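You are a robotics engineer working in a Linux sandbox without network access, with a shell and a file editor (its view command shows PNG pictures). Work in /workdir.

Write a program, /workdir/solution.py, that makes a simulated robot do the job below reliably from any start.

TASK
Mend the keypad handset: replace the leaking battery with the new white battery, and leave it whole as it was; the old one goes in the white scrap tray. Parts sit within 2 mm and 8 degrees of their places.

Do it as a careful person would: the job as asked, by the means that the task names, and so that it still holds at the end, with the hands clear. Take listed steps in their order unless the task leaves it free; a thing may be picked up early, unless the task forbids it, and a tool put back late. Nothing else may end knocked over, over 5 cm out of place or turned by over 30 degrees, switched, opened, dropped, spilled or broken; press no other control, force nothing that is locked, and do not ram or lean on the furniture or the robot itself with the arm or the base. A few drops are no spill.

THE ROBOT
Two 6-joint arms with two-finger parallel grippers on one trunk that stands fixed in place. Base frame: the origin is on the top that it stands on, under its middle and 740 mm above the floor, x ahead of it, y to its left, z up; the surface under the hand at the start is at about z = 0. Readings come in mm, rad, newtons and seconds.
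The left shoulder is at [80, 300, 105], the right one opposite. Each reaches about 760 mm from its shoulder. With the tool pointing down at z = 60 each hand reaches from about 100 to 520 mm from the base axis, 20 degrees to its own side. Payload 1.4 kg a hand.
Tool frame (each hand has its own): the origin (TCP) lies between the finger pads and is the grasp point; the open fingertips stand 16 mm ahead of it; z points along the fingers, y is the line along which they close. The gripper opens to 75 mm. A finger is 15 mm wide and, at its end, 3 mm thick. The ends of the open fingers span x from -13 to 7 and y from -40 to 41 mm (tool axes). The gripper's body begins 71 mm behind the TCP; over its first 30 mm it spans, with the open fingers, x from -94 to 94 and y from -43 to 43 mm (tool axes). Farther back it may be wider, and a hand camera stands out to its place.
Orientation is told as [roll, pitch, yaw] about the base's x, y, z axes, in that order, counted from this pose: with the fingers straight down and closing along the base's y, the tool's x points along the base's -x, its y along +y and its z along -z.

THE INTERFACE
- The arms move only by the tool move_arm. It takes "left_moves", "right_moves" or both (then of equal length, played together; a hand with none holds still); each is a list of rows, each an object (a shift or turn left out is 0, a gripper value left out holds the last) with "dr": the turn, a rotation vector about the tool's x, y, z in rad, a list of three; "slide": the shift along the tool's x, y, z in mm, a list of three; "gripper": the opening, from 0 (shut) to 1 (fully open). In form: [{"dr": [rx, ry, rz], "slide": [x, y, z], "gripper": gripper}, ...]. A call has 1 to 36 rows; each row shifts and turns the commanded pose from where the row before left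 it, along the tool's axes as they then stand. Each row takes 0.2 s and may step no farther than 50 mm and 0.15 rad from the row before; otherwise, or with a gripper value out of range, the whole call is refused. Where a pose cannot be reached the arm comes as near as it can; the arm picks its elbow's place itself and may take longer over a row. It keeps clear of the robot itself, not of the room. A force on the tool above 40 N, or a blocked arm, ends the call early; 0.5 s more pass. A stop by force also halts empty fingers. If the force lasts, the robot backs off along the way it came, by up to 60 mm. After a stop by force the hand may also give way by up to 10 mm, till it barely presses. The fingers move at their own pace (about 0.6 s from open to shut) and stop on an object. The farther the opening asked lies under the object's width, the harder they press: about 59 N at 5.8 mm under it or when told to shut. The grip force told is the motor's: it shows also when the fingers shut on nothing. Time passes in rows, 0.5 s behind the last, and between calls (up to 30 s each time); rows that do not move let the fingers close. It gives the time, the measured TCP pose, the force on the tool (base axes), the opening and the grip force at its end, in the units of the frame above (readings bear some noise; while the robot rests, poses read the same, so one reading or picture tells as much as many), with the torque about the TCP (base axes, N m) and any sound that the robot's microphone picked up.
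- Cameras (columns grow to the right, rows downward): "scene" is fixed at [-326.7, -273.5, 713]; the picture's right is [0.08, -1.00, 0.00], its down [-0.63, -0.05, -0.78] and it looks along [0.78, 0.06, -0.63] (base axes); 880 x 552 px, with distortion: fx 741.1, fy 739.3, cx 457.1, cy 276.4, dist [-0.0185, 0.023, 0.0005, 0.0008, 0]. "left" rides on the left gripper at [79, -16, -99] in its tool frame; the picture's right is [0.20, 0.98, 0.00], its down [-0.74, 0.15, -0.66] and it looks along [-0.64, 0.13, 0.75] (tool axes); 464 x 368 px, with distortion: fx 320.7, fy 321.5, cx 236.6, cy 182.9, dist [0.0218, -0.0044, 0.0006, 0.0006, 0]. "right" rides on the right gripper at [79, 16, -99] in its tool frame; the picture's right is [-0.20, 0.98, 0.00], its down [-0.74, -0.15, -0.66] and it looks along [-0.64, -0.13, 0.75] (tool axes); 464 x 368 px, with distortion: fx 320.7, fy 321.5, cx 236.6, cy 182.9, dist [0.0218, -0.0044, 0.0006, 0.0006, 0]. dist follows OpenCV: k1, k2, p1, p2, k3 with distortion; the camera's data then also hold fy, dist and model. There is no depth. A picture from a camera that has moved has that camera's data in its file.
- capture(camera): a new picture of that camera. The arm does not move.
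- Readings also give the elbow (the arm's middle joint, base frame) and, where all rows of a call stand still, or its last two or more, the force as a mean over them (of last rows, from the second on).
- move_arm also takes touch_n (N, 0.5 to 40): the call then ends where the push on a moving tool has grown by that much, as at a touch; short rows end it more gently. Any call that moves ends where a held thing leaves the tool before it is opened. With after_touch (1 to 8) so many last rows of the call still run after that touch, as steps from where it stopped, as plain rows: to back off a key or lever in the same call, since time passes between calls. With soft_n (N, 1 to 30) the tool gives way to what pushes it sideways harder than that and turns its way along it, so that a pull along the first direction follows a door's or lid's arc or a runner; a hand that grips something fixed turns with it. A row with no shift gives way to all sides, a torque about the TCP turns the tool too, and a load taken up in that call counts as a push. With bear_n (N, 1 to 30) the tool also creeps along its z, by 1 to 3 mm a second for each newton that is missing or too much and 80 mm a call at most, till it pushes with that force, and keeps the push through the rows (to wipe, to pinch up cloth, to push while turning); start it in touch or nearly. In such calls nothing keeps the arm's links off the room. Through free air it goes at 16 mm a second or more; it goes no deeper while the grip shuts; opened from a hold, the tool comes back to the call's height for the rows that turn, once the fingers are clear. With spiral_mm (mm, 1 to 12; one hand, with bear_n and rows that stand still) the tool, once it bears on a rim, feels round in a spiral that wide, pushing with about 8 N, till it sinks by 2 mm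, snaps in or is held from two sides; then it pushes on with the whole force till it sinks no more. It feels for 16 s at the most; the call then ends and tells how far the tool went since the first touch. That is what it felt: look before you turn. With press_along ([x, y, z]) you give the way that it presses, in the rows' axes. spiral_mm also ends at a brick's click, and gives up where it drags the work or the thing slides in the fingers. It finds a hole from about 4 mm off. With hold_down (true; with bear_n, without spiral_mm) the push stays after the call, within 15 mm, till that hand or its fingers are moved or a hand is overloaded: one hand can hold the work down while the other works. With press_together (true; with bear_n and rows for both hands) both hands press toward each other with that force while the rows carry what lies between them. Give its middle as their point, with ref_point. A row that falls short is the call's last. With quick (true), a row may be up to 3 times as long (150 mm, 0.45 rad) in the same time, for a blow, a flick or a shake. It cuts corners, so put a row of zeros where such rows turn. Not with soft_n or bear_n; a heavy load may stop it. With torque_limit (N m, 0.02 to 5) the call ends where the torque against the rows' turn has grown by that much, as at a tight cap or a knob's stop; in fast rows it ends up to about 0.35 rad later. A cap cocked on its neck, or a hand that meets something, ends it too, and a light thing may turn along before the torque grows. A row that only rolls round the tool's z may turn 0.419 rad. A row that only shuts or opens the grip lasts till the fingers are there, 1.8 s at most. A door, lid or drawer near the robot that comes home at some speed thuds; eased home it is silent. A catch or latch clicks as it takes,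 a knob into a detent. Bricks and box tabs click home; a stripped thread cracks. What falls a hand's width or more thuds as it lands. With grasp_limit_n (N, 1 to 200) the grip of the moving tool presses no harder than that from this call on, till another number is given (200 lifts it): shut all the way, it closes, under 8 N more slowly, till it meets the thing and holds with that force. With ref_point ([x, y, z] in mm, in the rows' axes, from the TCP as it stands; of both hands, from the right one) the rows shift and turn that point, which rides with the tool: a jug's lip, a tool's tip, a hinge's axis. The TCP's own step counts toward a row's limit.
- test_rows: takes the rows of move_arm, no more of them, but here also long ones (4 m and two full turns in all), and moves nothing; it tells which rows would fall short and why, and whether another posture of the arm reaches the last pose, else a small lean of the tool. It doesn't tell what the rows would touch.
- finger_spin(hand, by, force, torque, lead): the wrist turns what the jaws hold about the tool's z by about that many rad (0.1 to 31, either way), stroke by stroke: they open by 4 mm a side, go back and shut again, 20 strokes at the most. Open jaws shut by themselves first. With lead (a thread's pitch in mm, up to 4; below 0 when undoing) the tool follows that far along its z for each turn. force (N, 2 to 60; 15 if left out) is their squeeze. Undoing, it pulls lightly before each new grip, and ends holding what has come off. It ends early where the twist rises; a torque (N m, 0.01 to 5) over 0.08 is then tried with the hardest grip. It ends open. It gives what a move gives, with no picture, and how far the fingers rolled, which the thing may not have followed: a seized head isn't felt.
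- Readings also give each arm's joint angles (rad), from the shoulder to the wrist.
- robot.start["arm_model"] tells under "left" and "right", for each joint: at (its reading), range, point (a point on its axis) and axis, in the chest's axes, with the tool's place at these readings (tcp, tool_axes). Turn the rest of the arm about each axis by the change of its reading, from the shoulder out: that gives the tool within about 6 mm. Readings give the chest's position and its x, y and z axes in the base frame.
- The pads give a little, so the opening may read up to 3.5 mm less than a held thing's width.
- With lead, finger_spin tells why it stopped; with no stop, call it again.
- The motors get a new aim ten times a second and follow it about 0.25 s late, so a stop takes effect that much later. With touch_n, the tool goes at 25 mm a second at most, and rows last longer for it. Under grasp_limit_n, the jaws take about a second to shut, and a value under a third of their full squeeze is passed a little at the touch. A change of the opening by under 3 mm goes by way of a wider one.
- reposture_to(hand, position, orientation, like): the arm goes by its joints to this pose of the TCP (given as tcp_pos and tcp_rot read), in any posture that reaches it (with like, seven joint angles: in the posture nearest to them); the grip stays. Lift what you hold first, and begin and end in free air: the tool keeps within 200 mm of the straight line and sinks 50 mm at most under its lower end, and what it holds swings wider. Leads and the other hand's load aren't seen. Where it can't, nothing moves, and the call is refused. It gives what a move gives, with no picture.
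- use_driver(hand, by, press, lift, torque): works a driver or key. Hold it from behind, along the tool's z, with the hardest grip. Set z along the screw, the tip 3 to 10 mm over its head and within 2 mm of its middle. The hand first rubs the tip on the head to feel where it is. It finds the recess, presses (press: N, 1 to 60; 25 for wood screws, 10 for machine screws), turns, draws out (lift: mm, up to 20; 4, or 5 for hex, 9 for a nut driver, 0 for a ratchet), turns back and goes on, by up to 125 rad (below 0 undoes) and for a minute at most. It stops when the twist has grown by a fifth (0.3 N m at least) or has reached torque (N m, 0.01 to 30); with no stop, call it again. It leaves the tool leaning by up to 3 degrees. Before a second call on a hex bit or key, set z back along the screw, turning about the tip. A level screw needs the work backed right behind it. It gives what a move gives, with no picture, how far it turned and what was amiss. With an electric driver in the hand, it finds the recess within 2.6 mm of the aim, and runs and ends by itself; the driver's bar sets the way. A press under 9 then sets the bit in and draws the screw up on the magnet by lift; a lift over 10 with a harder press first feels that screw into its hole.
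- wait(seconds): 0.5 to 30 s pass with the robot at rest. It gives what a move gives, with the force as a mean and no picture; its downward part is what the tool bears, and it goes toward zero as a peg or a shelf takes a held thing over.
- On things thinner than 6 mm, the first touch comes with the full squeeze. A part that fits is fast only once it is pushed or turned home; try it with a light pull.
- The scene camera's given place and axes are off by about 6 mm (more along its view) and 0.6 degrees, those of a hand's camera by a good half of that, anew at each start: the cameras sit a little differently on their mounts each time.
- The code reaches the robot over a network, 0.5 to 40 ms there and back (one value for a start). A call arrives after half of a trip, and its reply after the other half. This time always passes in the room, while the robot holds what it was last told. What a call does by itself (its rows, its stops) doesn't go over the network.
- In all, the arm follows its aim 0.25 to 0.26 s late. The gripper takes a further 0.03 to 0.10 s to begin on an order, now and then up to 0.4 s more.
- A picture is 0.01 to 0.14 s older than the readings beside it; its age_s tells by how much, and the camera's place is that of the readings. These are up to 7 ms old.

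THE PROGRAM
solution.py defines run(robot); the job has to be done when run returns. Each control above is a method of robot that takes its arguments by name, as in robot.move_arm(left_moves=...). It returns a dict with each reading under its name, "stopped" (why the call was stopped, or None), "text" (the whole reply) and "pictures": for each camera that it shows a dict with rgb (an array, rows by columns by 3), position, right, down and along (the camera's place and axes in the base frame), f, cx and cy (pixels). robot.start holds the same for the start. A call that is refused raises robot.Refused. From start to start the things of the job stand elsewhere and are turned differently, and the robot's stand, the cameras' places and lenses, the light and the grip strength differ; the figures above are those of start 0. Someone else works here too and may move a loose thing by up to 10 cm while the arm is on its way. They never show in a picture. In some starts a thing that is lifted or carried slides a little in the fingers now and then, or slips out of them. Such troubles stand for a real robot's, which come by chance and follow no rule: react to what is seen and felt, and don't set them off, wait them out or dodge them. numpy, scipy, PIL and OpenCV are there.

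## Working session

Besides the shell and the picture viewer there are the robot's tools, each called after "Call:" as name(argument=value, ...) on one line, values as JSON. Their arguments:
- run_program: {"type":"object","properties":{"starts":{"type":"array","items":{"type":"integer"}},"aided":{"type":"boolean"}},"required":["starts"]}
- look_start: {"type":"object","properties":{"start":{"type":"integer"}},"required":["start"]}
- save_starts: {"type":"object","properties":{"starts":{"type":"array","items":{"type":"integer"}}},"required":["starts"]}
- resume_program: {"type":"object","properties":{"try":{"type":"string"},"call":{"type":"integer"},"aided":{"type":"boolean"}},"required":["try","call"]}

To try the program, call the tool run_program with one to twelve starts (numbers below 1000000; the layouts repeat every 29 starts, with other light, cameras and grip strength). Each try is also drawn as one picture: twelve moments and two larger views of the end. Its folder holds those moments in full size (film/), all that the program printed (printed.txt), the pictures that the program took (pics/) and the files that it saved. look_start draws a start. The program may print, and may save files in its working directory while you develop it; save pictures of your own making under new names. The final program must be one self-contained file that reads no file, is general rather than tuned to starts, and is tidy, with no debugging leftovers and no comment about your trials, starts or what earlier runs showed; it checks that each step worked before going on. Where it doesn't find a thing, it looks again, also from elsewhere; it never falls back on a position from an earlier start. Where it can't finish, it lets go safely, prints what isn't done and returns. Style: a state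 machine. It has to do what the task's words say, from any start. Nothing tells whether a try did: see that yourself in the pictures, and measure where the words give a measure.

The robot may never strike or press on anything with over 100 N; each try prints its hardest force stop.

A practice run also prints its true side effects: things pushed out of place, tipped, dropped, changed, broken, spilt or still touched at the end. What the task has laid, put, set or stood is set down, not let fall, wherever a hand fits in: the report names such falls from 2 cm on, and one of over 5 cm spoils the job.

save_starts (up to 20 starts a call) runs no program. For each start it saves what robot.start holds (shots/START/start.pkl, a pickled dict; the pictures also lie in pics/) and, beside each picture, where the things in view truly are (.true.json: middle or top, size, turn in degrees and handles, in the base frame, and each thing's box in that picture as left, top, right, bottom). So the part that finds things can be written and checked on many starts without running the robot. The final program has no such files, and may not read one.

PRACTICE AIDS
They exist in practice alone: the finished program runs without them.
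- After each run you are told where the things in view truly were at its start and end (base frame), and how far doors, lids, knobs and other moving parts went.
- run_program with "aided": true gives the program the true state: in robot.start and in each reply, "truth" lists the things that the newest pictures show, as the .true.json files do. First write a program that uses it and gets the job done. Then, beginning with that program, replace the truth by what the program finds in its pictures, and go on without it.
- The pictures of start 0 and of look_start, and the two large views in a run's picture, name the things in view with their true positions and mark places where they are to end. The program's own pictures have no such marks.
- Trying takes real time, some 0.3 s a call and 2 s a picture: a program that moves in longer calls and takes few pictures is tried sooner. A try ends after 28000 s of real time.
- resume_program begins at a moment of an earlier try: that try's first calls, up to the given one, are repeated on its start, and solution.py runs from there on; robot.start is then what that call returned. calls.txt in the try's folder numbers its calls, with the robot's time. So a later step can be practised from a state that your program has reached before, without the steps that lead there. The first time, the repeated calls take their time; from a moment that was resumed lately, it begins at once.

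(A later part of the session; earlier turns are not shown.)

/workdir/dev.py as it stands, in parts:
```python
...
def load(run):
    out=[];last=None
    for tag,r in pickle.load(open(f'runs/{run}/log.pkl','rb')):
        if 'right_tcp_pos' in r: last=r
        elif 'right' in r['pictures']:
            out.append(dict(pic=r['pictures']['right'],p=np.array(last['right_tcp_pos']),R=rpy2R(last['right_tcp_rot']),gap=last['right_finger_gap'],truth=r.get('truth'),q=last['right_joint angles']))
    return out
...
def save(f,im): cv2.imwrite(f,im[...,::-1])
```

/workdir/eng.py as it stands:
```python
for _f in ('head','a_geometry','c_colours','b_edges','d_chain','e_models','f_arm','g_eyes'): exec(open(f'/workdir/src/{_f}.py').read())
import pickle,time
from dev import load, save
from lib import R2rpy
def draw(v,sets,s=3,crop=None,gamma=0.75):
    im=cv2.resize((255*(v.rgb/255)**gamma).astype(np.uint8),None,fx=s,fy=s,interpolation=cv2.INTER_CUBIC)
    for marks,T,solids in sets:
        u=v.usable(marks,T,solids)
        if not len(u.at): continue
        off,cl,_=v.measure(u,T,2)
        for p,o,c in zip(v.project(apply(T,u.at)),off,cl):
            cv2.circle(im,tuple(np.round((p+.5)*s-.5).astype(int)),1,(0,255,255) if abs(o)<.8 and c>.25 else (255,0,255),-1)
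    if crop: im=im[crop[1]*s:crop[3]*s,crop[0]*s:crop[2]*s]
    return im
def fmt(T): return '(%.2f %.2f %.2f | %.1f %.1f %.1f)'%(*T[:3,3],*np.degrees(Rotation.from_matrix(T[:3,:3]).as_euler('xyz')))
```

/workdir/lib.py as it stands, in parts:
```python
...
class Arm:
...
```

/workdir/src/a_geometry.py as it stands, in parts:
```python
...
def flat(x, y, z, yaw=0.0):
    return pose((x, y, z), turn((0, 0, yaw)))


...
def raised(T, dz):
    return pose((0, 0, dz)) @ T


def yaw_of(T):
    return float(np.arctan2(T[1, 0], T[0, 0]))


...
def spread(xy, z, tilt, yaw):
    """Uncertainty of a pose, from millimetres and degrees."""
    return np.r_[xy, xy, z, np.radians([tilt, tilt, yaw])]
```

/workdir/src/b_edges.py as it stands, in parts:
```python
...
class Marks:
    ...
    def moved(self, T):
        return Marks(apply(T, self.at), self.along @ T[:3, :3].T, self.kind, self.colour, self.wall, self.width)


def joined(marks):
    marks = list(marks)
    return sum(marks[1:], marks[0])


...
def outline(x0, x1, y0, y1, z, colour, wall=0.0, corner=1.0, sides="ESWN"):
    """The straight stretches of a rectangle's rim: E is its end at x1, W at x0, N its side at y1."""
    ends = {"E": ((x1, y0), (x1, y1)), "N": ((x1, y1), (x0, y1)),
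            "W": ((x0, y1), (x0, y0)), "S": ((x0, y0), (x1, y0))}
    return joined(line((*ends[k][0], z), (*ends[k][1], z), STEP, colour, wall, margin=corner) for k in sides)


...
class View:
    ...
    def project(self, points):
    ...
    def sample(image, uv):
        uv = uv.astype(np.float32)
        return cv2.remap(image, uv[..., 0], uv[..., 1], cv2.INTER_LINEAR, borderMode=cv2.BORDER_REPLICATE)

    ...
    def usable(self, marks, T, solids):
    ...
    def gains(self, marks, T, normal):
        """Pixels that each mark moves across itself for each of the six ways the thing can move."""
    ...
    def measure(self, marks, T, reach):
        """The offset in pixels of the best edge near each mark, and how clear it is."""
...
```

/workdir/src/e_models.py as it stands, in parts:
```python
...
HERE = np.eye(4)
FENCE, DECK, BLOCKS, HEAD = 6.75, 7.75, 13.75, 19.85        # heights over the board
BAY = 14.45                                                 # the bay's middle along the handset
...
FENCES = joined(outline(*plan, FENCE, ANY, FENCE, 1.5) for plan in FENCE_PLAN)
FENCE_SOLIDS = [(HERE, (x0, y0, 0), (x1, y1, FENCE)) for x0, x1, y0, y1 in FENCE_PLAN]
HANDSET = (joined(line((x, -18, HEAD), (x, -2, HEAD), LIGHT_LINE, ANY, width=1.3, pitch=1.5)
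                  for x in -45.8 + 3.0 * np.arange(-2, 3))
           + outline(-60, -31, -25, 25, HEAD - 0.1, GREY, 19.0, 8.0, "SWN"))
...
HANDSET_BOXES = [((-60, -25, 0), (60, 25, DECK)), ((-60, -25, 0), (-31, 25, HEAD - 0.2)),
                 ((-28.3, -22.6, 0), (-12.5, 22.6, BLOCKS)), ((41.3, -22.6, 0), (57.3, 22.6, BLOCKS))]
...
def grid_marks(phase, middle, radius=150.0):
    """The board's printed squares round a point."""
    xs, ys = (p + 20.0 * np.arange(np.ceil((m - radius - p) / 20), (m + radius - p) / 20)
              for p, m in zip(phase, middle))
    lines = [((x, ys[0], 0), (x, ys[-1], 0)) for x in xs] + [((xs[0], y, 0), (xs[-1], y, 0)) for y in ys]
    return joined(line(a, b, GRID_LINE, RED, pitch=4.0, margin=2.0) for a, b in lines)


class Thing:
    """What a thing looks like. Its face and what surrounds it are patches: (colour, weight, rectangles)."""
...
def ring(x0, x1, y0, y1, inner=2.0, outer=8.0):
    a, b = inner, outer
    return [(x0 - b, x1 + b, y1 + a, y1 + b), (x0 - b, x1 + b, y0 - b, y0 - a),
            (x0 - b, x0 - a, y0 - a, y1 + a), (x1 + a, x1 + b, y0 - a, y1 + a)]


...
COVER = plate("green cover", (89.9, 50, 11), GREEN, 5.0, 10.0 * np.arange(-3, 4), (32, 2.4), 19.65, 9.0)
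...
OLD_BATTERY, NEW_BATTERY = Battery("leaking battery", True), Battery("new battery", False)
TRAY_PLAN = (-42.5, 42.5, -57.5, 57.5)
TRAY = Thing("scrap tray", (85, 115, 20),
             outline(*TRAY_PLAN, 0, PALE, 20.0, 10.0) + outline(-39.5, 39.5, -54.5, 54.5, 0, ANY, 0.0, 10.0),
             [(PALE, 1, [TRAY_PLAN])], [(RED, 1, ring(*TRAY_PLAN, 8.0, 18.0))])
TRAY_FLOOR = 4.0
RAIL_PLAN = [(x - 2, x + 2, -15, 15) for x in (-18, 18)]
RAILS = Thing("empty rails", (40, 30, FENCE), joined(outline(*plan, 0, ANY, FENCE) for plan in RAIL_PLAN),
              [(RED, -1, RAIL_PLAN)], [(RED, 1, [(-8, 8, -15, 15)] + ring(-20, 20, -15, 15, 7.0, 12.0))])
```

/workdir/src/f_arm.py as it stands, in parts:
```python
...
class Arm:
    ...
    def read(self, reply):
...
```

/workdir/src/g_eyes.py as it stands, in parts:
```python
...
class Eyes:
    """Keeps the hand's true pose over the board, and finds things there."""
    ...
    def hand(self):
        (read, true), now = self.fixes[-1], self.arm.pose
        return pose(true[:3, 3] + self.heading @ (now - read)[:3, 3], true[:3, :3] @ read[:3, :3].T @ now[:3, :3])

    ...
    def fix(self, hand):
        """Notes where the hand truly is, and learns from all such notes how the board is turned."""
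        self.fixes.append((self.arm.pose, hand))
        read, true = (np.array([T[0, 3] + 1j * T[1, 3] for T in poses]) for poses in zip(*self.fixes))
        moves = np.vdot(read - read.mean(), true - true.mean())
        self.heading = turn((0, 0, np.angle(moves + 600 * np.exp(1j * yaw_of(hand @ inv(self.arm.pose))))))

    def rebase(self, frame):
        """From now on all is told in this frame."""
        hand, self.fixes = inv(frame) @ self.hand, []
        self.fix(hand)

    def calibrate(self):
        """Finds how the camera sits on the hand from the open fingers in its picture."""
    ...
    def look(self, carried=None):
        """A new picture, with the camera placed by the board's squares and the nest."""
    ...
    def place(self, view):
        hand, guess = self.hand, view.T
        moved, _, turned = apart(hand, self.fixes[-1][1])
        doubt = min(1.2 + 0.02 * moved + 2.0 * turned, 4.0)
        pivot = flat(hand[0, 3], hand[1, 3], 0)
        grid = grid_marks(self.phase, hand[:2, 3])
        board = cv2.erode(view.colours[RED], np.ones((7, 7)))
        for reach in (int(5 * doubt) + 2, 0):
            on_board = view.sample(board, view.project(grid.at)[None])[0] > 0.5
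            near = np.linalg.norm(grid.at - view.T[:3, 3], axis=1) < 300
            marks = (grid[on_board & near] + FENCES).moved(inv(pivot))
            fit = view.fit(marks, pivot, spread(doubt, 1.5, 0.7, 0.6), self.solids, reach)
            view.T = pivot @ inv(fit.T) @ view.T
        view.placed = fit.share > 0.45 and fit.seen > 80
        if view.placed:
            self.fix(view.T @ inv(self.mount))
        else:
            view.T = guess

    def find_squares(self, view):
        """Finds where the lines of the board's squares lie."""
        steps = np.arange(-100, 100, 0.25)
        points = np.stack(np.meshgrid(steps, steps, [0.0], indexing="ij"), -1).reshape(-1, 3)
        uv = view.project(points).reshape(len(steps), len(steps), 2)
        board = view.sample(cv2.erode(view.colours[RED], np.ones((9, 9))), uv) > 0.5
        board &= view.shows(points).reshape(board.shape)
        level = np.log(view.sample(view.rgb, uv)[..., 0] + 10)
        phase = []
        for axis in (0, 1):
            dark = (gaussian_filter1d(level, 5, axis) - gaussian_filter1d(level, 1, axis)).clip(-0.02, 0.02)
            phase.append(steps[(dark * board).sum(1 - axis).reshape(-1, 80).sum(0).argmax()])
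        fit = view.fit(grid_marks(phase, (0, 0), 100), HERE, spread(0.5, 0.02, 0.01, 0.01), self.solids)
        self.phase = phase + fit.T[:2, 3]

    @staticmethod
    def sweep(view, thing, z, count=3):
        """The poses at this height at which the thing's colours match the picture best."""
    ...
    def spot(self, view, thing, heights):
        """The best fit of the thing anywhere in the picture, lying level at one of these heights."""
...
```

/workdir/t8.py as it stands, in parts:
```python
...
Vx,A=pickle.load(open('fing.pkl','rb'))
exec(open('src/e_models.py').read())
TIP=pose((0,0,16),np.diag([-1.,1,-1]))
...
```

View /workdir/start0/pics/000_right.png

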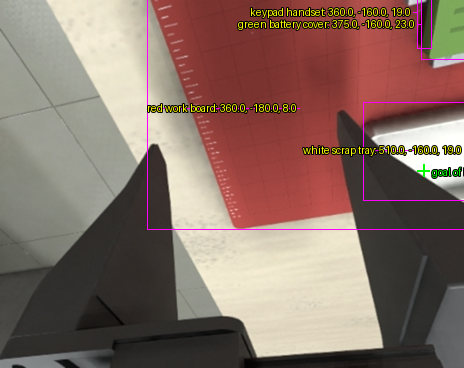

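View /workdir/start0/pics/000_scene.png

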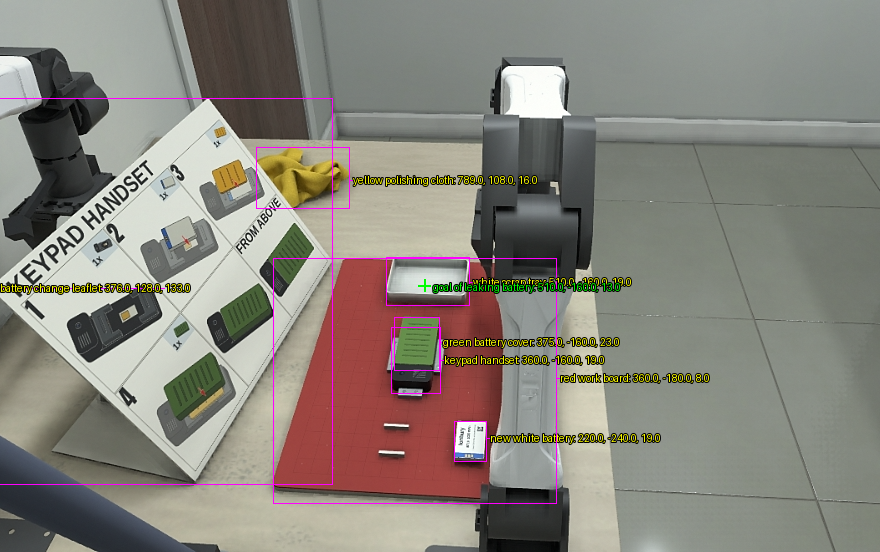

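View /workdir/v/m2.png

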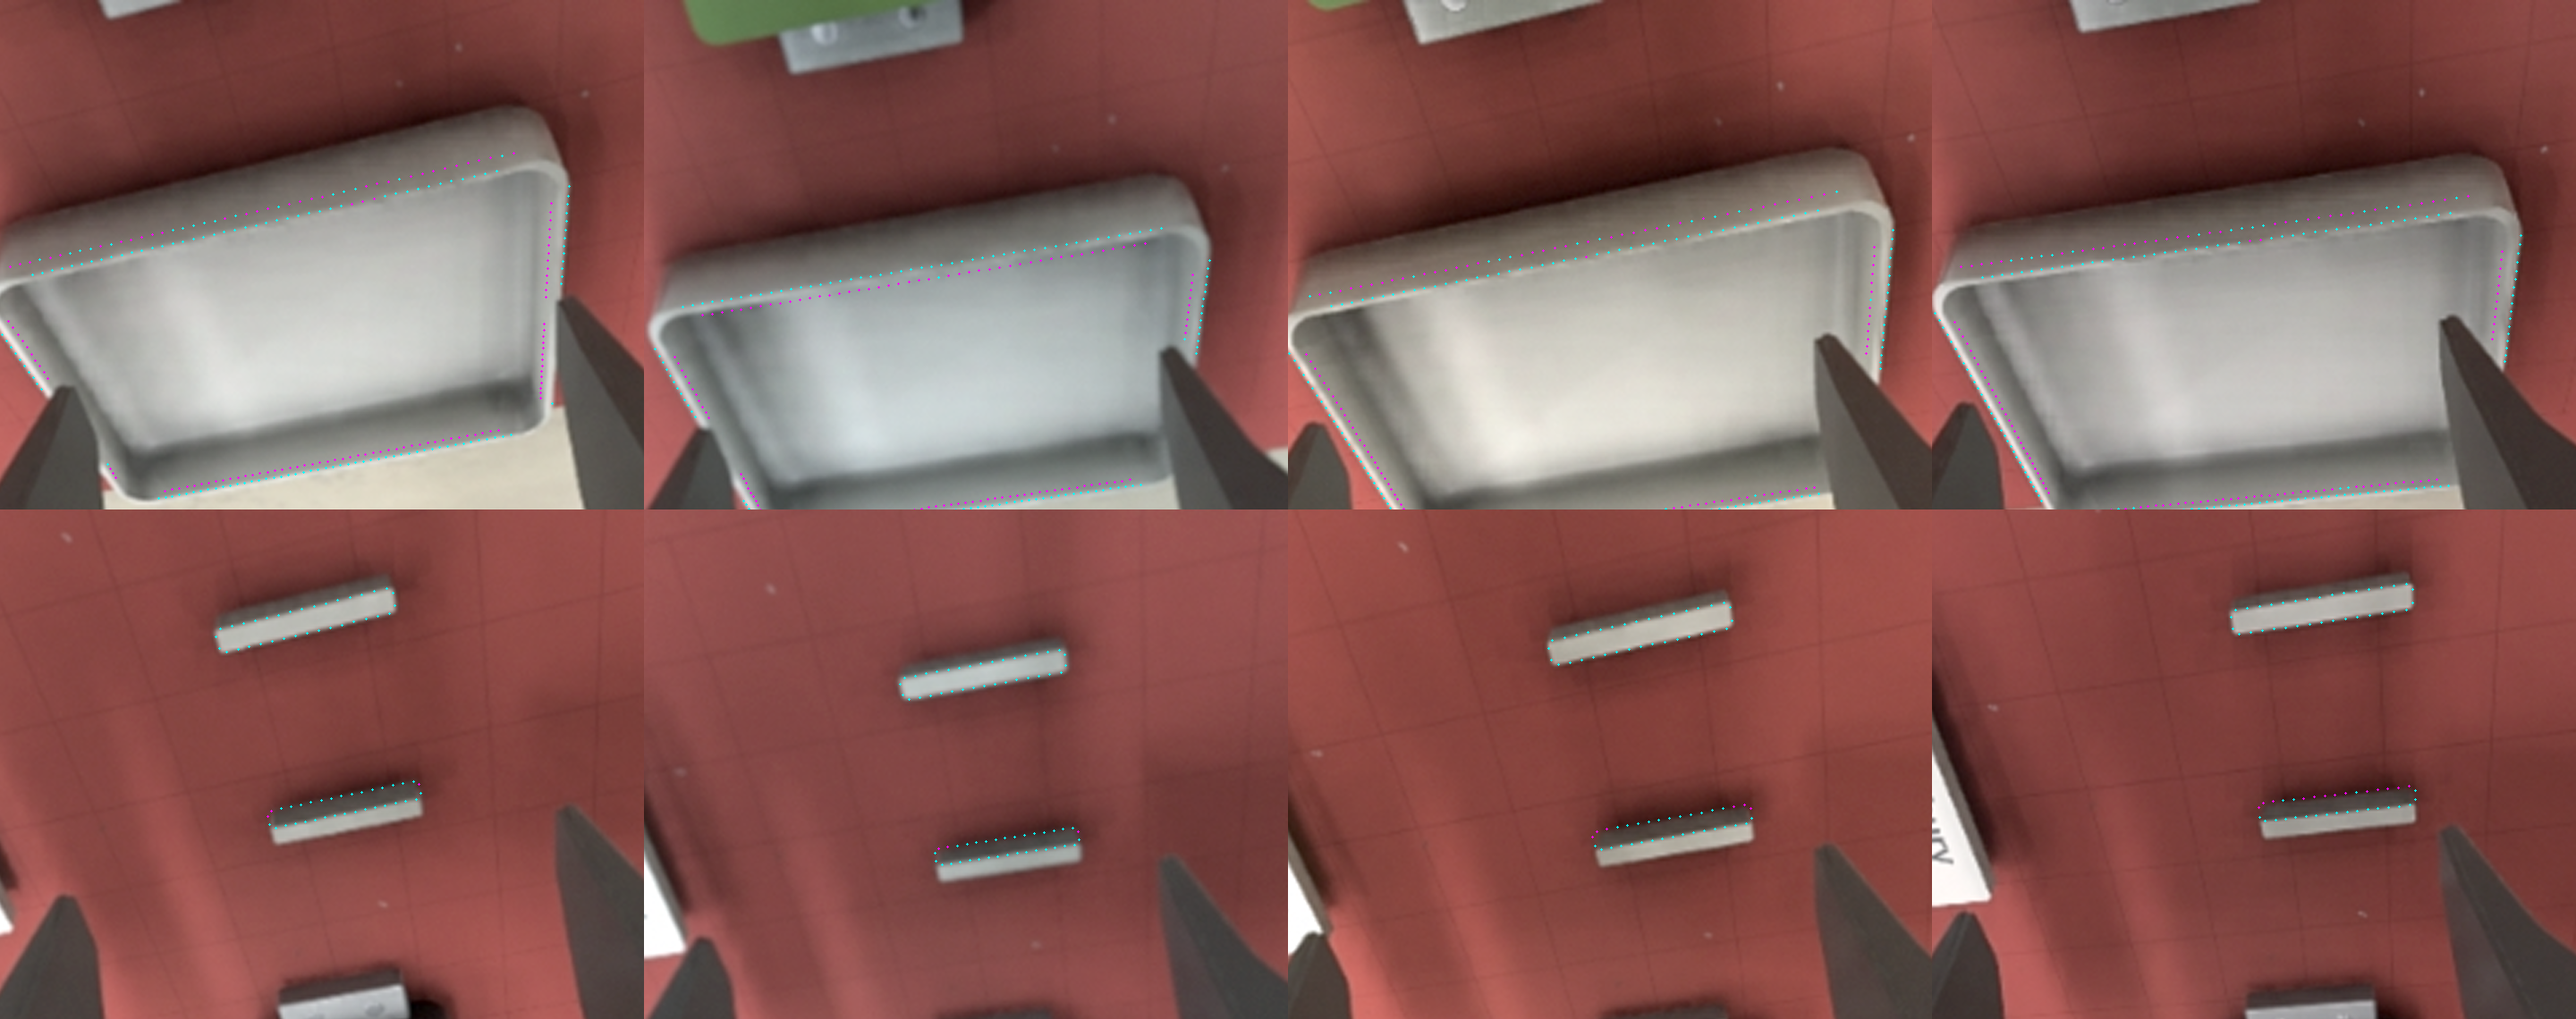

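```bash
cd /workdir; cat lib.py dev.py mont.py solution.py; ls runs; cat shots/0/pics/*right.true.json | head -80
```

```text
import numpy as np, pickle, os, cv2
from scipy.spatial.transform import Rotation as Rot
np.set_printoptions(precision=3, suppress=True, linewidth=150)
D=np.diag([-1.,1,-1])
def rpy2R(r): return Rot.from_euler('xyz',r).as_matrix()@D
def R2rpy(R): return Rot.from_matrix(R@D).as_euler('xyz')
class Arm:
    def __init__(s,robot,side='right'):
        s.r=robot; s.side=side; s.last=robot.start; s.log=[]
        s.p,s.R=s.meas(); s.n=0
    def meas(s):
        return np.array(s.last[s.side+'_tcp_pos'],float), rpy2R(s.last[s.side+'_tcp_rot'])
    def show(s,tag=''):
        l=s.last; k=s.side
        print(tag,'t',l['t'],'cmd',s.p.round(1),'pos',l[k+'_tcp_pos'],l[k+'_tcp_rot'],'F',l[k+'_wrist_force'],'T',l[k+'_torque'],'gap',l[k+'_finger_gap'],l[k+'_gripper_force'])
    def rows(s,p,R,step=25,g=None,pad=0,n=None):
        rv=Rot.from_matrix(s.R.T@R).as_rotvec()
        if n is None: n=max(1,int(np.ceil(max(np.linalg.norm(p-s.p)/step,np.linalg.norm(rv)/0.12))))
        out=[];Rc=s.R
        for i in range(n):
            row={'dr':(rv/n).tolist(),'slide':(Rc.T@(p-s.p)/n).tolist()}
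            if g is not None: row['gripper']=g
            out.append(row); Rc=Rc@Rot.from_rotvec(rv/n).as_matrix()
        return out+[{'slide':[0,0,0]}]*pad
    def go(s,p,rpy=None,step=25,g=None,pad=0,n=None,tag='',**kw):
        p=np.array(p,float); R=s.R if rpy is None else rpy2R(rpy)
        s.last=s.r.move_arm(**{s.side+'_moves':s.rows(p,R,step,g,pad,n)},**kw)
        s.p,s.R=p,R; s.show(tag); s.keep(tag); return s.last
    def keep(s,tag):
        s.log.append((tag,s.last))
    def cap(s,cam=None,tag=''):
        r=s.r.capture(camera=cam or s.side); s.log.append((tag,r)); return r
    def dump(s):
        pickle.dump(s.log,open('log.pkl','wb'))

class Arm2(Arm):
    """keeps a local correction from read to true pose"""
    def __init__(s,*a,**k):
        super().__init__(*a,**k); s.E=np.eye(3); s.d=np.zeros(3); s.quiet=False
    def true(s):
        p,R=s.meas(); return p+s.d, R@s.E
    def fix(s,pic,pose):
        from vis0 import campose
        p,R=s.meas(); c,Rc=campose(pic); ct,Rt=pose
        Rtool=Rt@Rc.T@R; pt=ct+Rt@Rc.T@(p-c)
        s.E=R.T@Rtool; s.d=pt-p
        print('  true',pt,np.degrees(R2rpy(Rtool)),'d',s.d,'E',np.degrees(Rot.from_matrix(s.E).as_rotvec()))
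    def cmd(s,p,R,step=25,g=None,pad=0,n=None,tag='',**kw):
        s.last=s.r.move_arm(**{s.side+'_moves':s.rows(p,R,step,g,pad,n)},**kw)
        s.p,s.R=p,R
        if s.last['stopped'] or 'out of reach' in s.last['text']:
            print('   !!',s.last['stopped'],[l for l in s.last['text'].split('\n') if 'reach' in l])
            s.p,s.R=s.meas()
        for l in s.last['text'].split('\n'):
            if not l.startswith(('t:','left_','right_','chest','right joints')): print('   >>',l)
        if not s.quiet: s.show(tag)
        s.keep(tag); return s.last
    def to(s,p,rpy=(0,0,0),it=2,tol=0.5,gain=1.0,**kw):
        pr=np.array(p,float)-s.d; Rr=rpy2R(rpy)@s.E.T
        pm,Rm=s.meas()
        if np.linalg.norm(pr-pm)>25: s.cmd(pr,Rr,**kw)
        else: s.cmd(s.p+pr-pm,Rr@Rm.T@s.R,**kw)
        for i in range(it):
            pm,Rm=s.meas()
            if np.linalg.norm(pr-pm)<tol: break
            s.cmd(s.p+gain*(pr-pm),Rr@Rm.T@s.R)
    def rel(s,d,**kw): return s.cmd(s.p+np.array(d,float),s.R,**kw)
    def grip(s,g,**kw):
        return s.cmd(s.p,s.R,g=g,**kw)
    def pic(s,tag=''):
        return s.cap(tag=tag)['pictures'][s.side]
import pickle, numpy as np, cv2
from vis0 import *
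from lib import rpy2R, R2rpy
np.set_printoptions(precision=3,suppress=True,linewidth=200)
def load(run):
    out=[];last=None
    for tag,r in pickle.load(open(f'runs/{run}/log.pkl','rb')):
        if 'right_tcp_pos' in r: last=r
        elif 'right' in r['pictures']:
            out.append(dict(pic=r['pictures']['right'],p=np.array(last['right_tcp_pos']),R=rpy2R(last['right_tcp_rot']),gap=last['right_finger_gap'],truth=r.get('truth'),q=last['right_joint angles']))
    return out
def rectify(pic,pose,z,x0,x1,y0,y1,s=5,gain=1.0,ticks=10):
    X,Y=np.meshgrid(np.arange(x0,x1,1/s),np.arange(y1,y0,-1/s))
    uv=proj(pic,np.c_[X.ravel(),Y.ravel(),np.full(X.size,z)],pose).reshape(*X.shape,2).astype(np.float32)
    im=cv2.remap(pic['rgb'],uv[...,0],uv[...,1],cv2.INTER_CUBIC)
    im=(255*np.clip(im/255.,0,1)**(1/gain)).astype(np.uint8)
    if ticks:
      for x in range(int(np.ceil(x0/ticks))*ticks,int(x1),ticks):
        for y in range(int(np.ceil(y0/ticks))*ticks,int(y1),ticks):
            cv2.circle(im,(int(round((x-x0)*s)),int(round((y1-y)*s))),1,(0,255,255),-1)
        cv2.putText(im,str(x),(int((x-x0)*s)-10,10),0,0.33,(255,255,255))
      for y in range(int(np.ceil(y0/ticks))*ticks,int(y1),ticks): cv2.putText(im,str(y),(0,int((y1-y)*s)+3),0,0.33,(255,255,255))
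    return im
def save(f,im): cv2.imwrite(f,im[...,::-1])
import sys
from PIL import Image, ImageDraw
import os
def mont(files,out,cols=2,scale=1.0):
    ims=[Image.open(f).convert('RGB') for f in files]
    W=int(max(i.size[0] for i in ims)*scale);H=int(max(i.size[1] for i in ims)*scale)
    rows=(len(ims)+cols-1)//cols
    M=Image.new('RGB',(W*cols,H*rows))
    for i,im in enumerate(ims):
        im=im.resize((int(im.size[0]*scale),int(im.size[1]*scale)),Image.BICUBIC)
        ImageDraw.Draw(im).text((3,3),'/'.join(files[i].split('/')[-3:]).replace('pics/',''),fill=(255,255,0))
        M.paste(im,((i%cols)*W,(i//cols)*H))
    M.save(out)
if __name__=='__main__':
    mont(sys.argv[4:],sys.argv[1],int(sys.argv[2]),float(sys.argv[3]))
import sys,os
sys.path.insert(0,'/workdir')
from lib import *
def run(robot):
    a=Arm2(robot); a.quiet=True
    a.to([330,-160,120],[0,-.15,0],it=0); a.pic()
    a.to([350,-160,75],[0,-.05,0],it=0); a.pic()
    a.to([372,-160,62],[0,-.05,0],it=0); a.pic()
    a.to([470,-160,80],[0,-.25,0],it=0); a.pic()
    a.to([220,-160,70],[0,0,0],it=0); a.pic()
    a.to([220,-240,60],[0,0,0],it=0); a.pic()
    a.to([300,-80,70],[0,0,0],it=0)
    for g in (1,.8,.6,.4,.2,0.0,1): a.grip(g,pad=3); a.pic()
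    a.to([300,-80,42],[0,0,0],it=1,g=.5)
    a.quiet=False
    for k in range(7):
        a.rel([0,0,-4]); a.pic()
    a.rel([0,0,70])
    a.dump()
003_start0
004_start2
005_start2
006_start2
007_start2
008_start2
009_start2
010_start2
011_start2
012_start2
013_start2
014_start2
014_start5
014_start7
015_start0
015_start1
015_start10
015_start12
015_start17
015_start2
015_start26
015_start34
015_start4
{"time_s": 0.0, "things": [{"name": "new white battery", "centre": [220.0, -240.0, 19.0], "size": [53.0, 34.0, 6.0], "yaw": 0.0, "tilt": 0, "foot_top_z": [16.0, 22.0]}, {"name": "green battery cover", "centre": [375.0, -160.0, 23.0], "size": [90.0, 50.0, 11.0], "yaw": 0.0, "tilt": 0, "foot_top_z": [17.0, 29.0], "box": [421, -9, 475, 59]}, {"name": "scrap", "top": [510.0, -160.0, 13.0], "size": [79.0, 109.0], "yaw": 0.0}, {"name": "red work board", "centre": [360.0, -180.0, 8.0], "size": [420.0, 320.0, 16.0], "yaw": 0.0, "tilt": 0, "foot_top_z": [0.0, 16.0], "box": [147, -9, 475, 229]}, {"name": "keypad handset", "centre": [360.0, -160.0, 19.0], "size": [120.0, 50.0, 20.0], "yaw": 0.0, "tilt": 0, "foot_top_z": [9.0, 29.0], "box": [417, -9, 431, 48]}, {"name": "battery change leaflet", "centre": [376.0, 128.0, 133.0], "size": [420.0, 193.0, 265.0], "yaw": -10.0, "tilt": 0, "foot_top_z": [0.0, 265.0]}, {"name": "white scrap tray", "centre": [510.0, -160.0, 19.0], "size": [85.0, 115.0, 20.0], "yaw": 0.0, "tilt": 0, "foot_top_z": [9.0, 29.0], "box": [363, 102, 474, 200]}, {"name": "yellow polishing cloth", "centre": [789.0, 108.0, 16.0], "corners": [[767.0, 32.0, 40.0], [881.0, 62.0, 2.0], [861.0, 204.0, 8.0], [672.0, 188.0, 3.0]], "top_z": 56.0}]}
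```

```bash
cd /workdir; python - <<'E'
import re
p='src/e_models.py'; s=open(p).read()
s=s.replace('''             outline(*TRAY_PLAN, 0, PALE, 20.0, 10.0) + outline(-39.5, 39.5, -54.5, 54.5, 0, ANY, 0.0, 10.0),''',
'''             outline(*TRAY_PLAN, 0, PALE, 20.0, 10.0) + outline(*TRAY_PLAN, -20, ANY, -20.0, 10.0),''')
s=s.replace('for x in (-18, 18)]','for x in (-20, 20)]')
s=s.replace('''RAILS = Thing("empty rails", (40, 30, FENCE), joined(outline(*plan, 0, ANY, FENCE) for plan in RAIL_PLAN),
              [(RED, -1, RAIL_PLAN)], [(RED, 1, [(-8, 8, -15, 15)] + ring(-20, 20, -15, 15, 7.0, 12.0))])''',
'''RAILS = Thing("empty rails", (44, 30, FENCE), joined(outline(*plan, 0, GREY, FENCE) for plan in RAIL_PLAN),
              [(RED, -1, RAIL_PLAN), (RED, 1, [(-9, 9, -15, 15)] + ring(-22, 22, -15, 15, 8.0, 13.0))], [])''')
s=s.replace('''TRAY_PLAN = (''','''NEST = FENCES + HANDSET + COVER.marks.moved(flat(BAY, 0, COVER.seat))
TRAY_PLAN = (''')
open(p,'w').write(s)
p='src/g_eyes.py'; s=open(p).read()
s=s.replace('''    def find_squares(self, view):''','''    def find_nest(self, view):
        """Finds the closed handset in its nest by its cover, and makes the nest the frame of all poses."""
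        fits = [Fit(HERE, 0.0, 0)]
        for rough in self.sweep(view, COVER, COVER.seat - 3):
            cover = view.fit(COVER.marks, raised(rough, 3), spread(4, 5, 2.5, 4), reach=24).T
            for T in (cover, raised(rough, 3)):
                for yaw in (0, np.pi):
                    fit = view.fit(NEST, T @ flat(0, 0, 0, yaw) @ flat(-BAY, 0, -COVER.seat), spread(3, 4, 2.5, 3), reach=18)
                    fits.append(view.fit(NEST.moved(inv(fit.T)).moved(fit.T), fit.T, spread(1.5, 2, 1.5, 1),
                                         [(fit.T @ T, low, high) for T, low, high in self.solids], 8))
        best = max(fits, key=lambda fit: fit.share * fit.seen)
        if best.share < 0.8 or best.seen < 0.4 * len(NEST.at):
            return False
        self.rebase(best.T)
        view.T = inv(best.T) @ view.T
        return True

    def find_squares(self, view):''')
s=s.replace("NEST.moved(inv(fit.T)).moved(fit.T)","NEST")
s=s.replace('''        fit = view.fit(grid_marks(phase, (0, 0), 100), HERE, spread(0.5, 0.02, 0.01, 0.01), self.solids)
        self.phase = phase + fit.T[:2, 3]
''','''        for _ in range(2):
            grid = view.fit(self.squares(view, phase, (0, 0)), HERE, spread(1.0, 1.0, 0.7, 0.6), self.solids, 5)
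            nest = view.fit(NEST, grid.T, spread(1.0, 0.02, 0.01, 0.02), self.solids, 5)
            phase = phase - (inv(grid.T) @ nest.T)[:2, 3]
            view.T = inv(nest.T) @ view.T
        if grid.share > 0.45 and nest.share > 0.8:
            self.phase = phase
            self.fix(view.T @ inv(self.mount))

    @staticmethod
    def squares(view, phase, middle):
        """The lines of the squares that lie free and near enough to be seen."""
        grid = grid_marks(phase, middle)
        on_board = view.sample(cv2.erode(view.colours[RED], np.ones((7, 7))), view.project(grid.at)[None])[0] > 0.5
        return grid[on_board & (np.linalg.norm(grid.at - view.T[:3, 3], axis=1) < 300)]
''')
s=s.replace('''        grid = grid_marks(self.phase, hand[:2, 3])
        board = cv2.erode(view.colours[RED], np.ones((7, 7)))
        for reach in (int(5 * doubt) + 2, 0):
            on_board = view.sample(board, view.project(grid.at)[None])[0] > 0.5
            near = np.linalg.norm(grid.at - view.T[:3, 3], axis=1) < 300
            marks = (grid[on_board & near] + FENCES).moved(inv(pivot))
''','''        for reach in (int(5 * doubt) + 2, 0):
            marks = (self.squares(view, self.phase, hand[:2, 3]) + FENCES).moved(inv(pivot))
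''')
open(p,'w').write(s)
E
cat > t10.py <<'E'
from eng import *
class R:
    def __init__(s,st,run):
        s.start=pickle.load(open(f'shots/{st}/start.pkl','rb')); s.log=[r for t,r in pickle.load(open(f'runs/{run}/log.pkl','rb'))]; s.i=-1
    def step(s,arm):
        s.i+=1
        while 'right_tcp_pos' in s.log[s.i]: arm.read(s.log[s.i]); s.i+=1
    def capture(s,camera): return s.log[s.i]
for st in [0,1,2,4,10,12,17,26,34]:
    r=R(st,f'015_start{st}'); arm=Arm(r); e=Eyes(r,arm); r.step(arm); t=time.time()
    ok=e.calibrate(); e.rebase(flat(300,-150,0))
    e.solids=FENCE_SOLIDS+[(HERE,*b) for b in HANDSET_BOXES]+[(flat(BAY,0,COVER.seat-.3),*COVER.box)]
    v=e.look(); a=e.find_nest(v); f=v.fit(NEST,HERE,spread(.1,.1,.1,.1),e.solids); e.find_squares(v); p1=e.phase; e.phase=None
    r.step(arm); v=e.look(); b=e.find_nest(v); g=v.fit(NEST,HERE,spread(.1,.1,.1,.1),e.solids); e.find_squares(v)
    print(st,ok,a,round(f.share,2),f.seen,b,round(g.share,2),g.seen,len(NEST.at),p1,e.phase,round(time.time()-t,1))
    out={}
    for k in range(2,7):
        r.step(arm); h=e.hand; v=e.look()
        for th,hs in ((TRAY,[20]),(RAILS,[FENCE])):
            f=e.spot(v,th,hs)
            if f.share>.3: out.setdefault(th.name,[]).append('%d:(%.1f %.1f %.1f %.0f) %.2f %d'%(k,*f.T[:3,3],np.degrees(yaw_of(f.T)),f.share,f.seen))
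    for k in out: print('    ',k[-5:],' '.join(out[k]))
E
python t10.py
```

```text
0 True True 0.91 346 True 0.9 337 489 None [-89.861 -80.203] 10.7
      tray 2:(148.2 0.1 20.2 -1) 0.87 195 3:(150.0 -0.1 19.3 -0) 0.94 172
     rails 4:(-139.9 10.0 6.7 -0) 1.00 68
1 True True 0.92 384 True 0.82 371 489 [-89.866 -80.206] [-89.823 -80.201] 9.8
      tray 3:(149.5 -0.1 19.5 -0) 0.95 175
     rails 4:(-139.9 9.9 6.8 -0) 1.00 68
2 True True 0.89 360 True 0.87 372 489 [-89.866 -80.204] [-89.831 -80.22 ] 14.0
      tray 3:(150.1 -0.1 19.3 -0) 0.98 192
     rails 4:(-139.9 10.0 6.7 0) 1.00 68
4 True True 0.93 353 True 0.86 331 489 [-89.865 -80.215] [-89.85  -80.214] 13.7
      tray 3:(150.2 -0.1 19.2 -1) 0.93 192
     rails 4:(-139.9 10.0 6.6 0) 1.00 68
10 True True 0.92 361 True 0.84 352 489 [-89.838 -80.169] [-89.843 -80.209] 13.0
     rails 4:(-139.9 10.0 6.7 0) 1.00 68
      tray 5:(-11.6 -119.7 20.1 -56) 0.61 142
12 True True 0.94 414 True 0.86 402 489 [-89.87  -80.148] [-89.822 -80.181] 13.4
      tray 3:(149.8 -0.1 19.4 -1) 0.97 178
     rails 4:(-139.9 9.9 6.7 0) 1.00 68
17 True True 0.93 349 True 0.86 357 489 [-89.844 -80.194] [-89.832 -80.239] 13.7
      tray 2:(149.5 -0.1 19.9 -0) 0.71 140 3:(150.2 -0.2 19.1 -1) 0.92 180
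     rails 4:(-139.9 9.9 6.7 0) 1.00 68
26 True True 0.92 349 True 0.9 337 489 [-89.879 -80.217] [-89.862 -80.231] 13.6
      tray 2:(148.5 0.3 20.1 -1) 0.84 147 3:(149.9 -0.1 19.2 -0) 0.91 172
     rails 4:(-139.9 10.0 6.7 0) 1.00 68
34 True True 0.91 352 True 0.86 357 489 [-89.863 -80.158] [-89.805 -80.197] 14.0
      tray 2:(148.9 -0.2 19.8 -0) 0.88 176 3:(150.0 -0.1 19.4 0) 0.88 188
     rails 4:(-139.9 9.9 6.7 0) 1.00 68
```

```bash
cd /workdir; cat > t11.py <<'E'
exec(open('t10.py').read().split('for st in')[0])
ims=[]
for st in [1,10]:
    r=R(st,f'015_start{st}'); arm=Arm(r); e=Eyes(r,arm); r.step(arm); t=time.time()
    ok=e.calibrate(); e.rebase(flat(300,-150,0))
    e.solids=FENCE_SOLIDS+[(HERE,*b) for b in HANDSET_BOXES]+[(flat(BAY,0,COVER.seat-.3),*COVER.box)]
    v=e.look(); a=e.find_nest(v)
    r.step(arm); v=e.look(); b=e.find_nest(v); e.find_squares(v)
    for n,m in (('fences',FENCES),('handset',HANDSET),('cover',COVER.marks.moved(flat(BAY,0,COVER.seat))),('nest',NEST)):
        f=v.fit(m,HERE,spread(1,.02,.01,.5),e.solids); print(n,fmt(f.T),round(f.share,2),f.seen)
    ims.append(draw(v,[(NEST,HERE,e.solids)],s=4,crop=(130,0,350,220)))
save('v/m.png',np.hstack(ims))
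E
python t11.py
```

```text
fences (-0.05 0.02 0.00 | -0.0 -0.0 0.1) 1.0 90
handset (-0.58 0.07 -0.00 | 0.0 -0.0 -0.0) 0.78 82
cover (0.04 -0.02 0.00 | 0.0 -0.0 -0.0) 0.97 199
nest (-0.00 0.00 0.01 | -0.0 -0.0 -0.0) 0.84 371
fences (0.09 0.03 0.00 | -0.0 0.0 -0.0) 0.99 73
handset (-0.62 0.01 -0.00 | 0.0 -0.0 -0.0) 0.79 81
cover (0.02 -0.04 -0.00 | 0.0 0.0 -0.1) 0.92 199
nest (-0.01 0.00 0.00 | 0.0 -0.0 -0.1) 0.81 354
```

View /workdir/v/m.png

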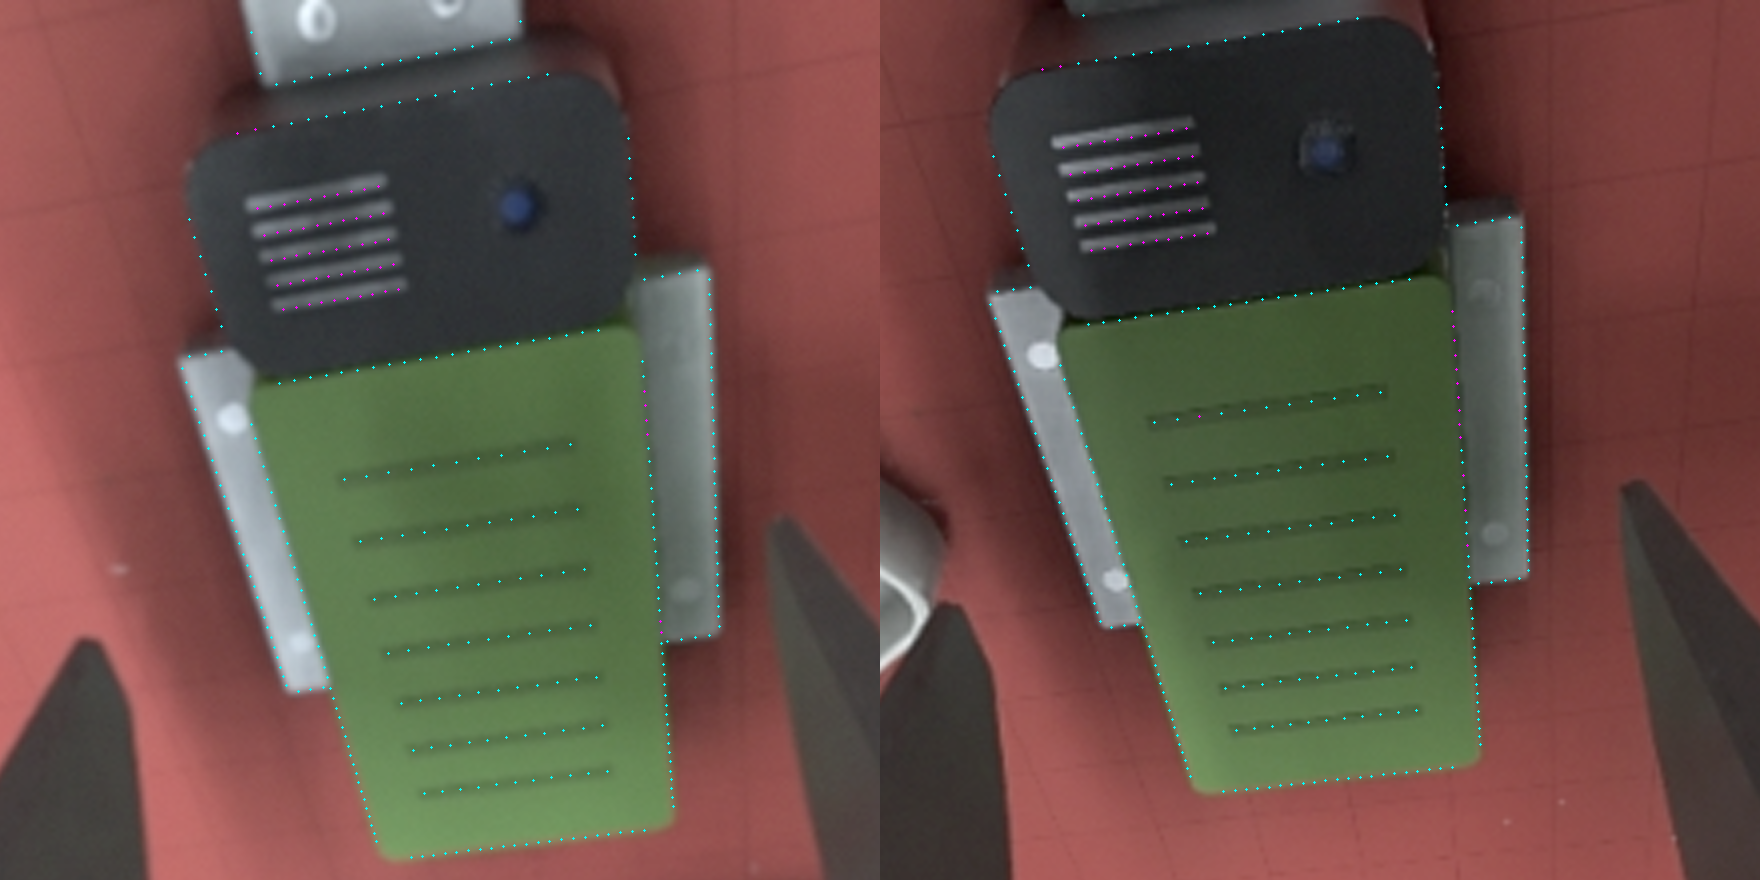

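```bash
cd /workdir; cat > t11.py <<'E'
exec(open('t10.py').read().split('for st in')[0])
A=[];B=[]
S=HANDSET[HANDSET.kind==LIGHT_LINE]
for st in [0,1,2,4,10,12]:
    r=R(st,f'015_start{st}'); arm=Arm(r); e=Eyes(r,arm); r.step(arm); t=time.time()
    ok=e.calibrate(); e.rebase(flat(300,-150,0))
    e.solids=FENCE_SOLIDS+[(HERE,*b) for b in HANDSET_BOXES]+[(flat(BAY,0,COVER.seat-.3),*COVER.box)]
    v0=e.look(); a=e.find_nest(v0)
    r.step(arm); v=e.look(); b=e.find_nest(v); e.find_squares(v)
    vs=[v]
    while True:
        try: r.step(arm)
        except IndexError: break
        if len(vs)>7: break
        v=e.look()
        if v.placed: vs.append(v)
    for v in vs:
        T=flat(-.5,0,0); u=v.usable(S,T,e.solids)
        if len(u.at)<30: continue
        off,cl,n=v.measure(u,T,2); g=v.gains(u,T,n)
        ok=cl>.4
        A.append(np.c_[g[ok][:,[0,2]],g[ok][:,0]*(u.at[ok,0]+45.8)/3]);B.append(off[ok]); print(st,ok.sum(),np.round([np.mean(off[ok]/g[ok,0]),np.mean(g[ok,2]/g[ok,0])],2),end='; ')
A=np.vstack(A);B=np.concatenate(B); x=np.linalg.lstsq(A,B,rcond=None)[0]; print(x,np.std(B-A@x))
E
python t11.py
```

```text
0 50 [-0.14  0.38]; 0 29 [-0.22  1.28]; 0 50 [-0.08  0.69]; 0 50 [-0.08  0.69]; 0 50 [-0.08  0.69]; 1 50 [-0.09  0.38]; 1 46 [-0.15  0.27]; 1 21 [-0.36  1.19]; 1 50 [-0.07  0.66]; 1 50 [-0.07  0.65]; 1 50 [-0.08  0.66]; 2 50 [-0.09  0.33]; 2 47 [-0.15  1.21]; 2 50 [-0.07  0.61]; 2 50 [-0.06  0.61]; 2 50 [-0.07  0.61]; 4 50 [-0.12  0.33]; 4 49 [-0.12  1.16]; 4 50 [-0.07  0.61]; 4 50 [-0.07  0.62]; 4 50 [-0.07  0.62]; 10 50 [-0.12  0.42]; 10 32 [-0.12  0.33]; 10 36 [-0.11  1.27]; 10 50 [-0.11  0.71]; 10 50 [-0.1   0.71]; 10 50 [-0.1   0.71]; 12 50 [-0.08  0.37]; 12 48 [-0.1   0.24]; 12 38 [-0.16  1.22]; 12 50 [-0.06  0.65]; 12 50 [-0.07  0.65]; 12 50 [-0.06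  0.65]; [-0.109  0.015  0.016] 0.11207590445869212
```

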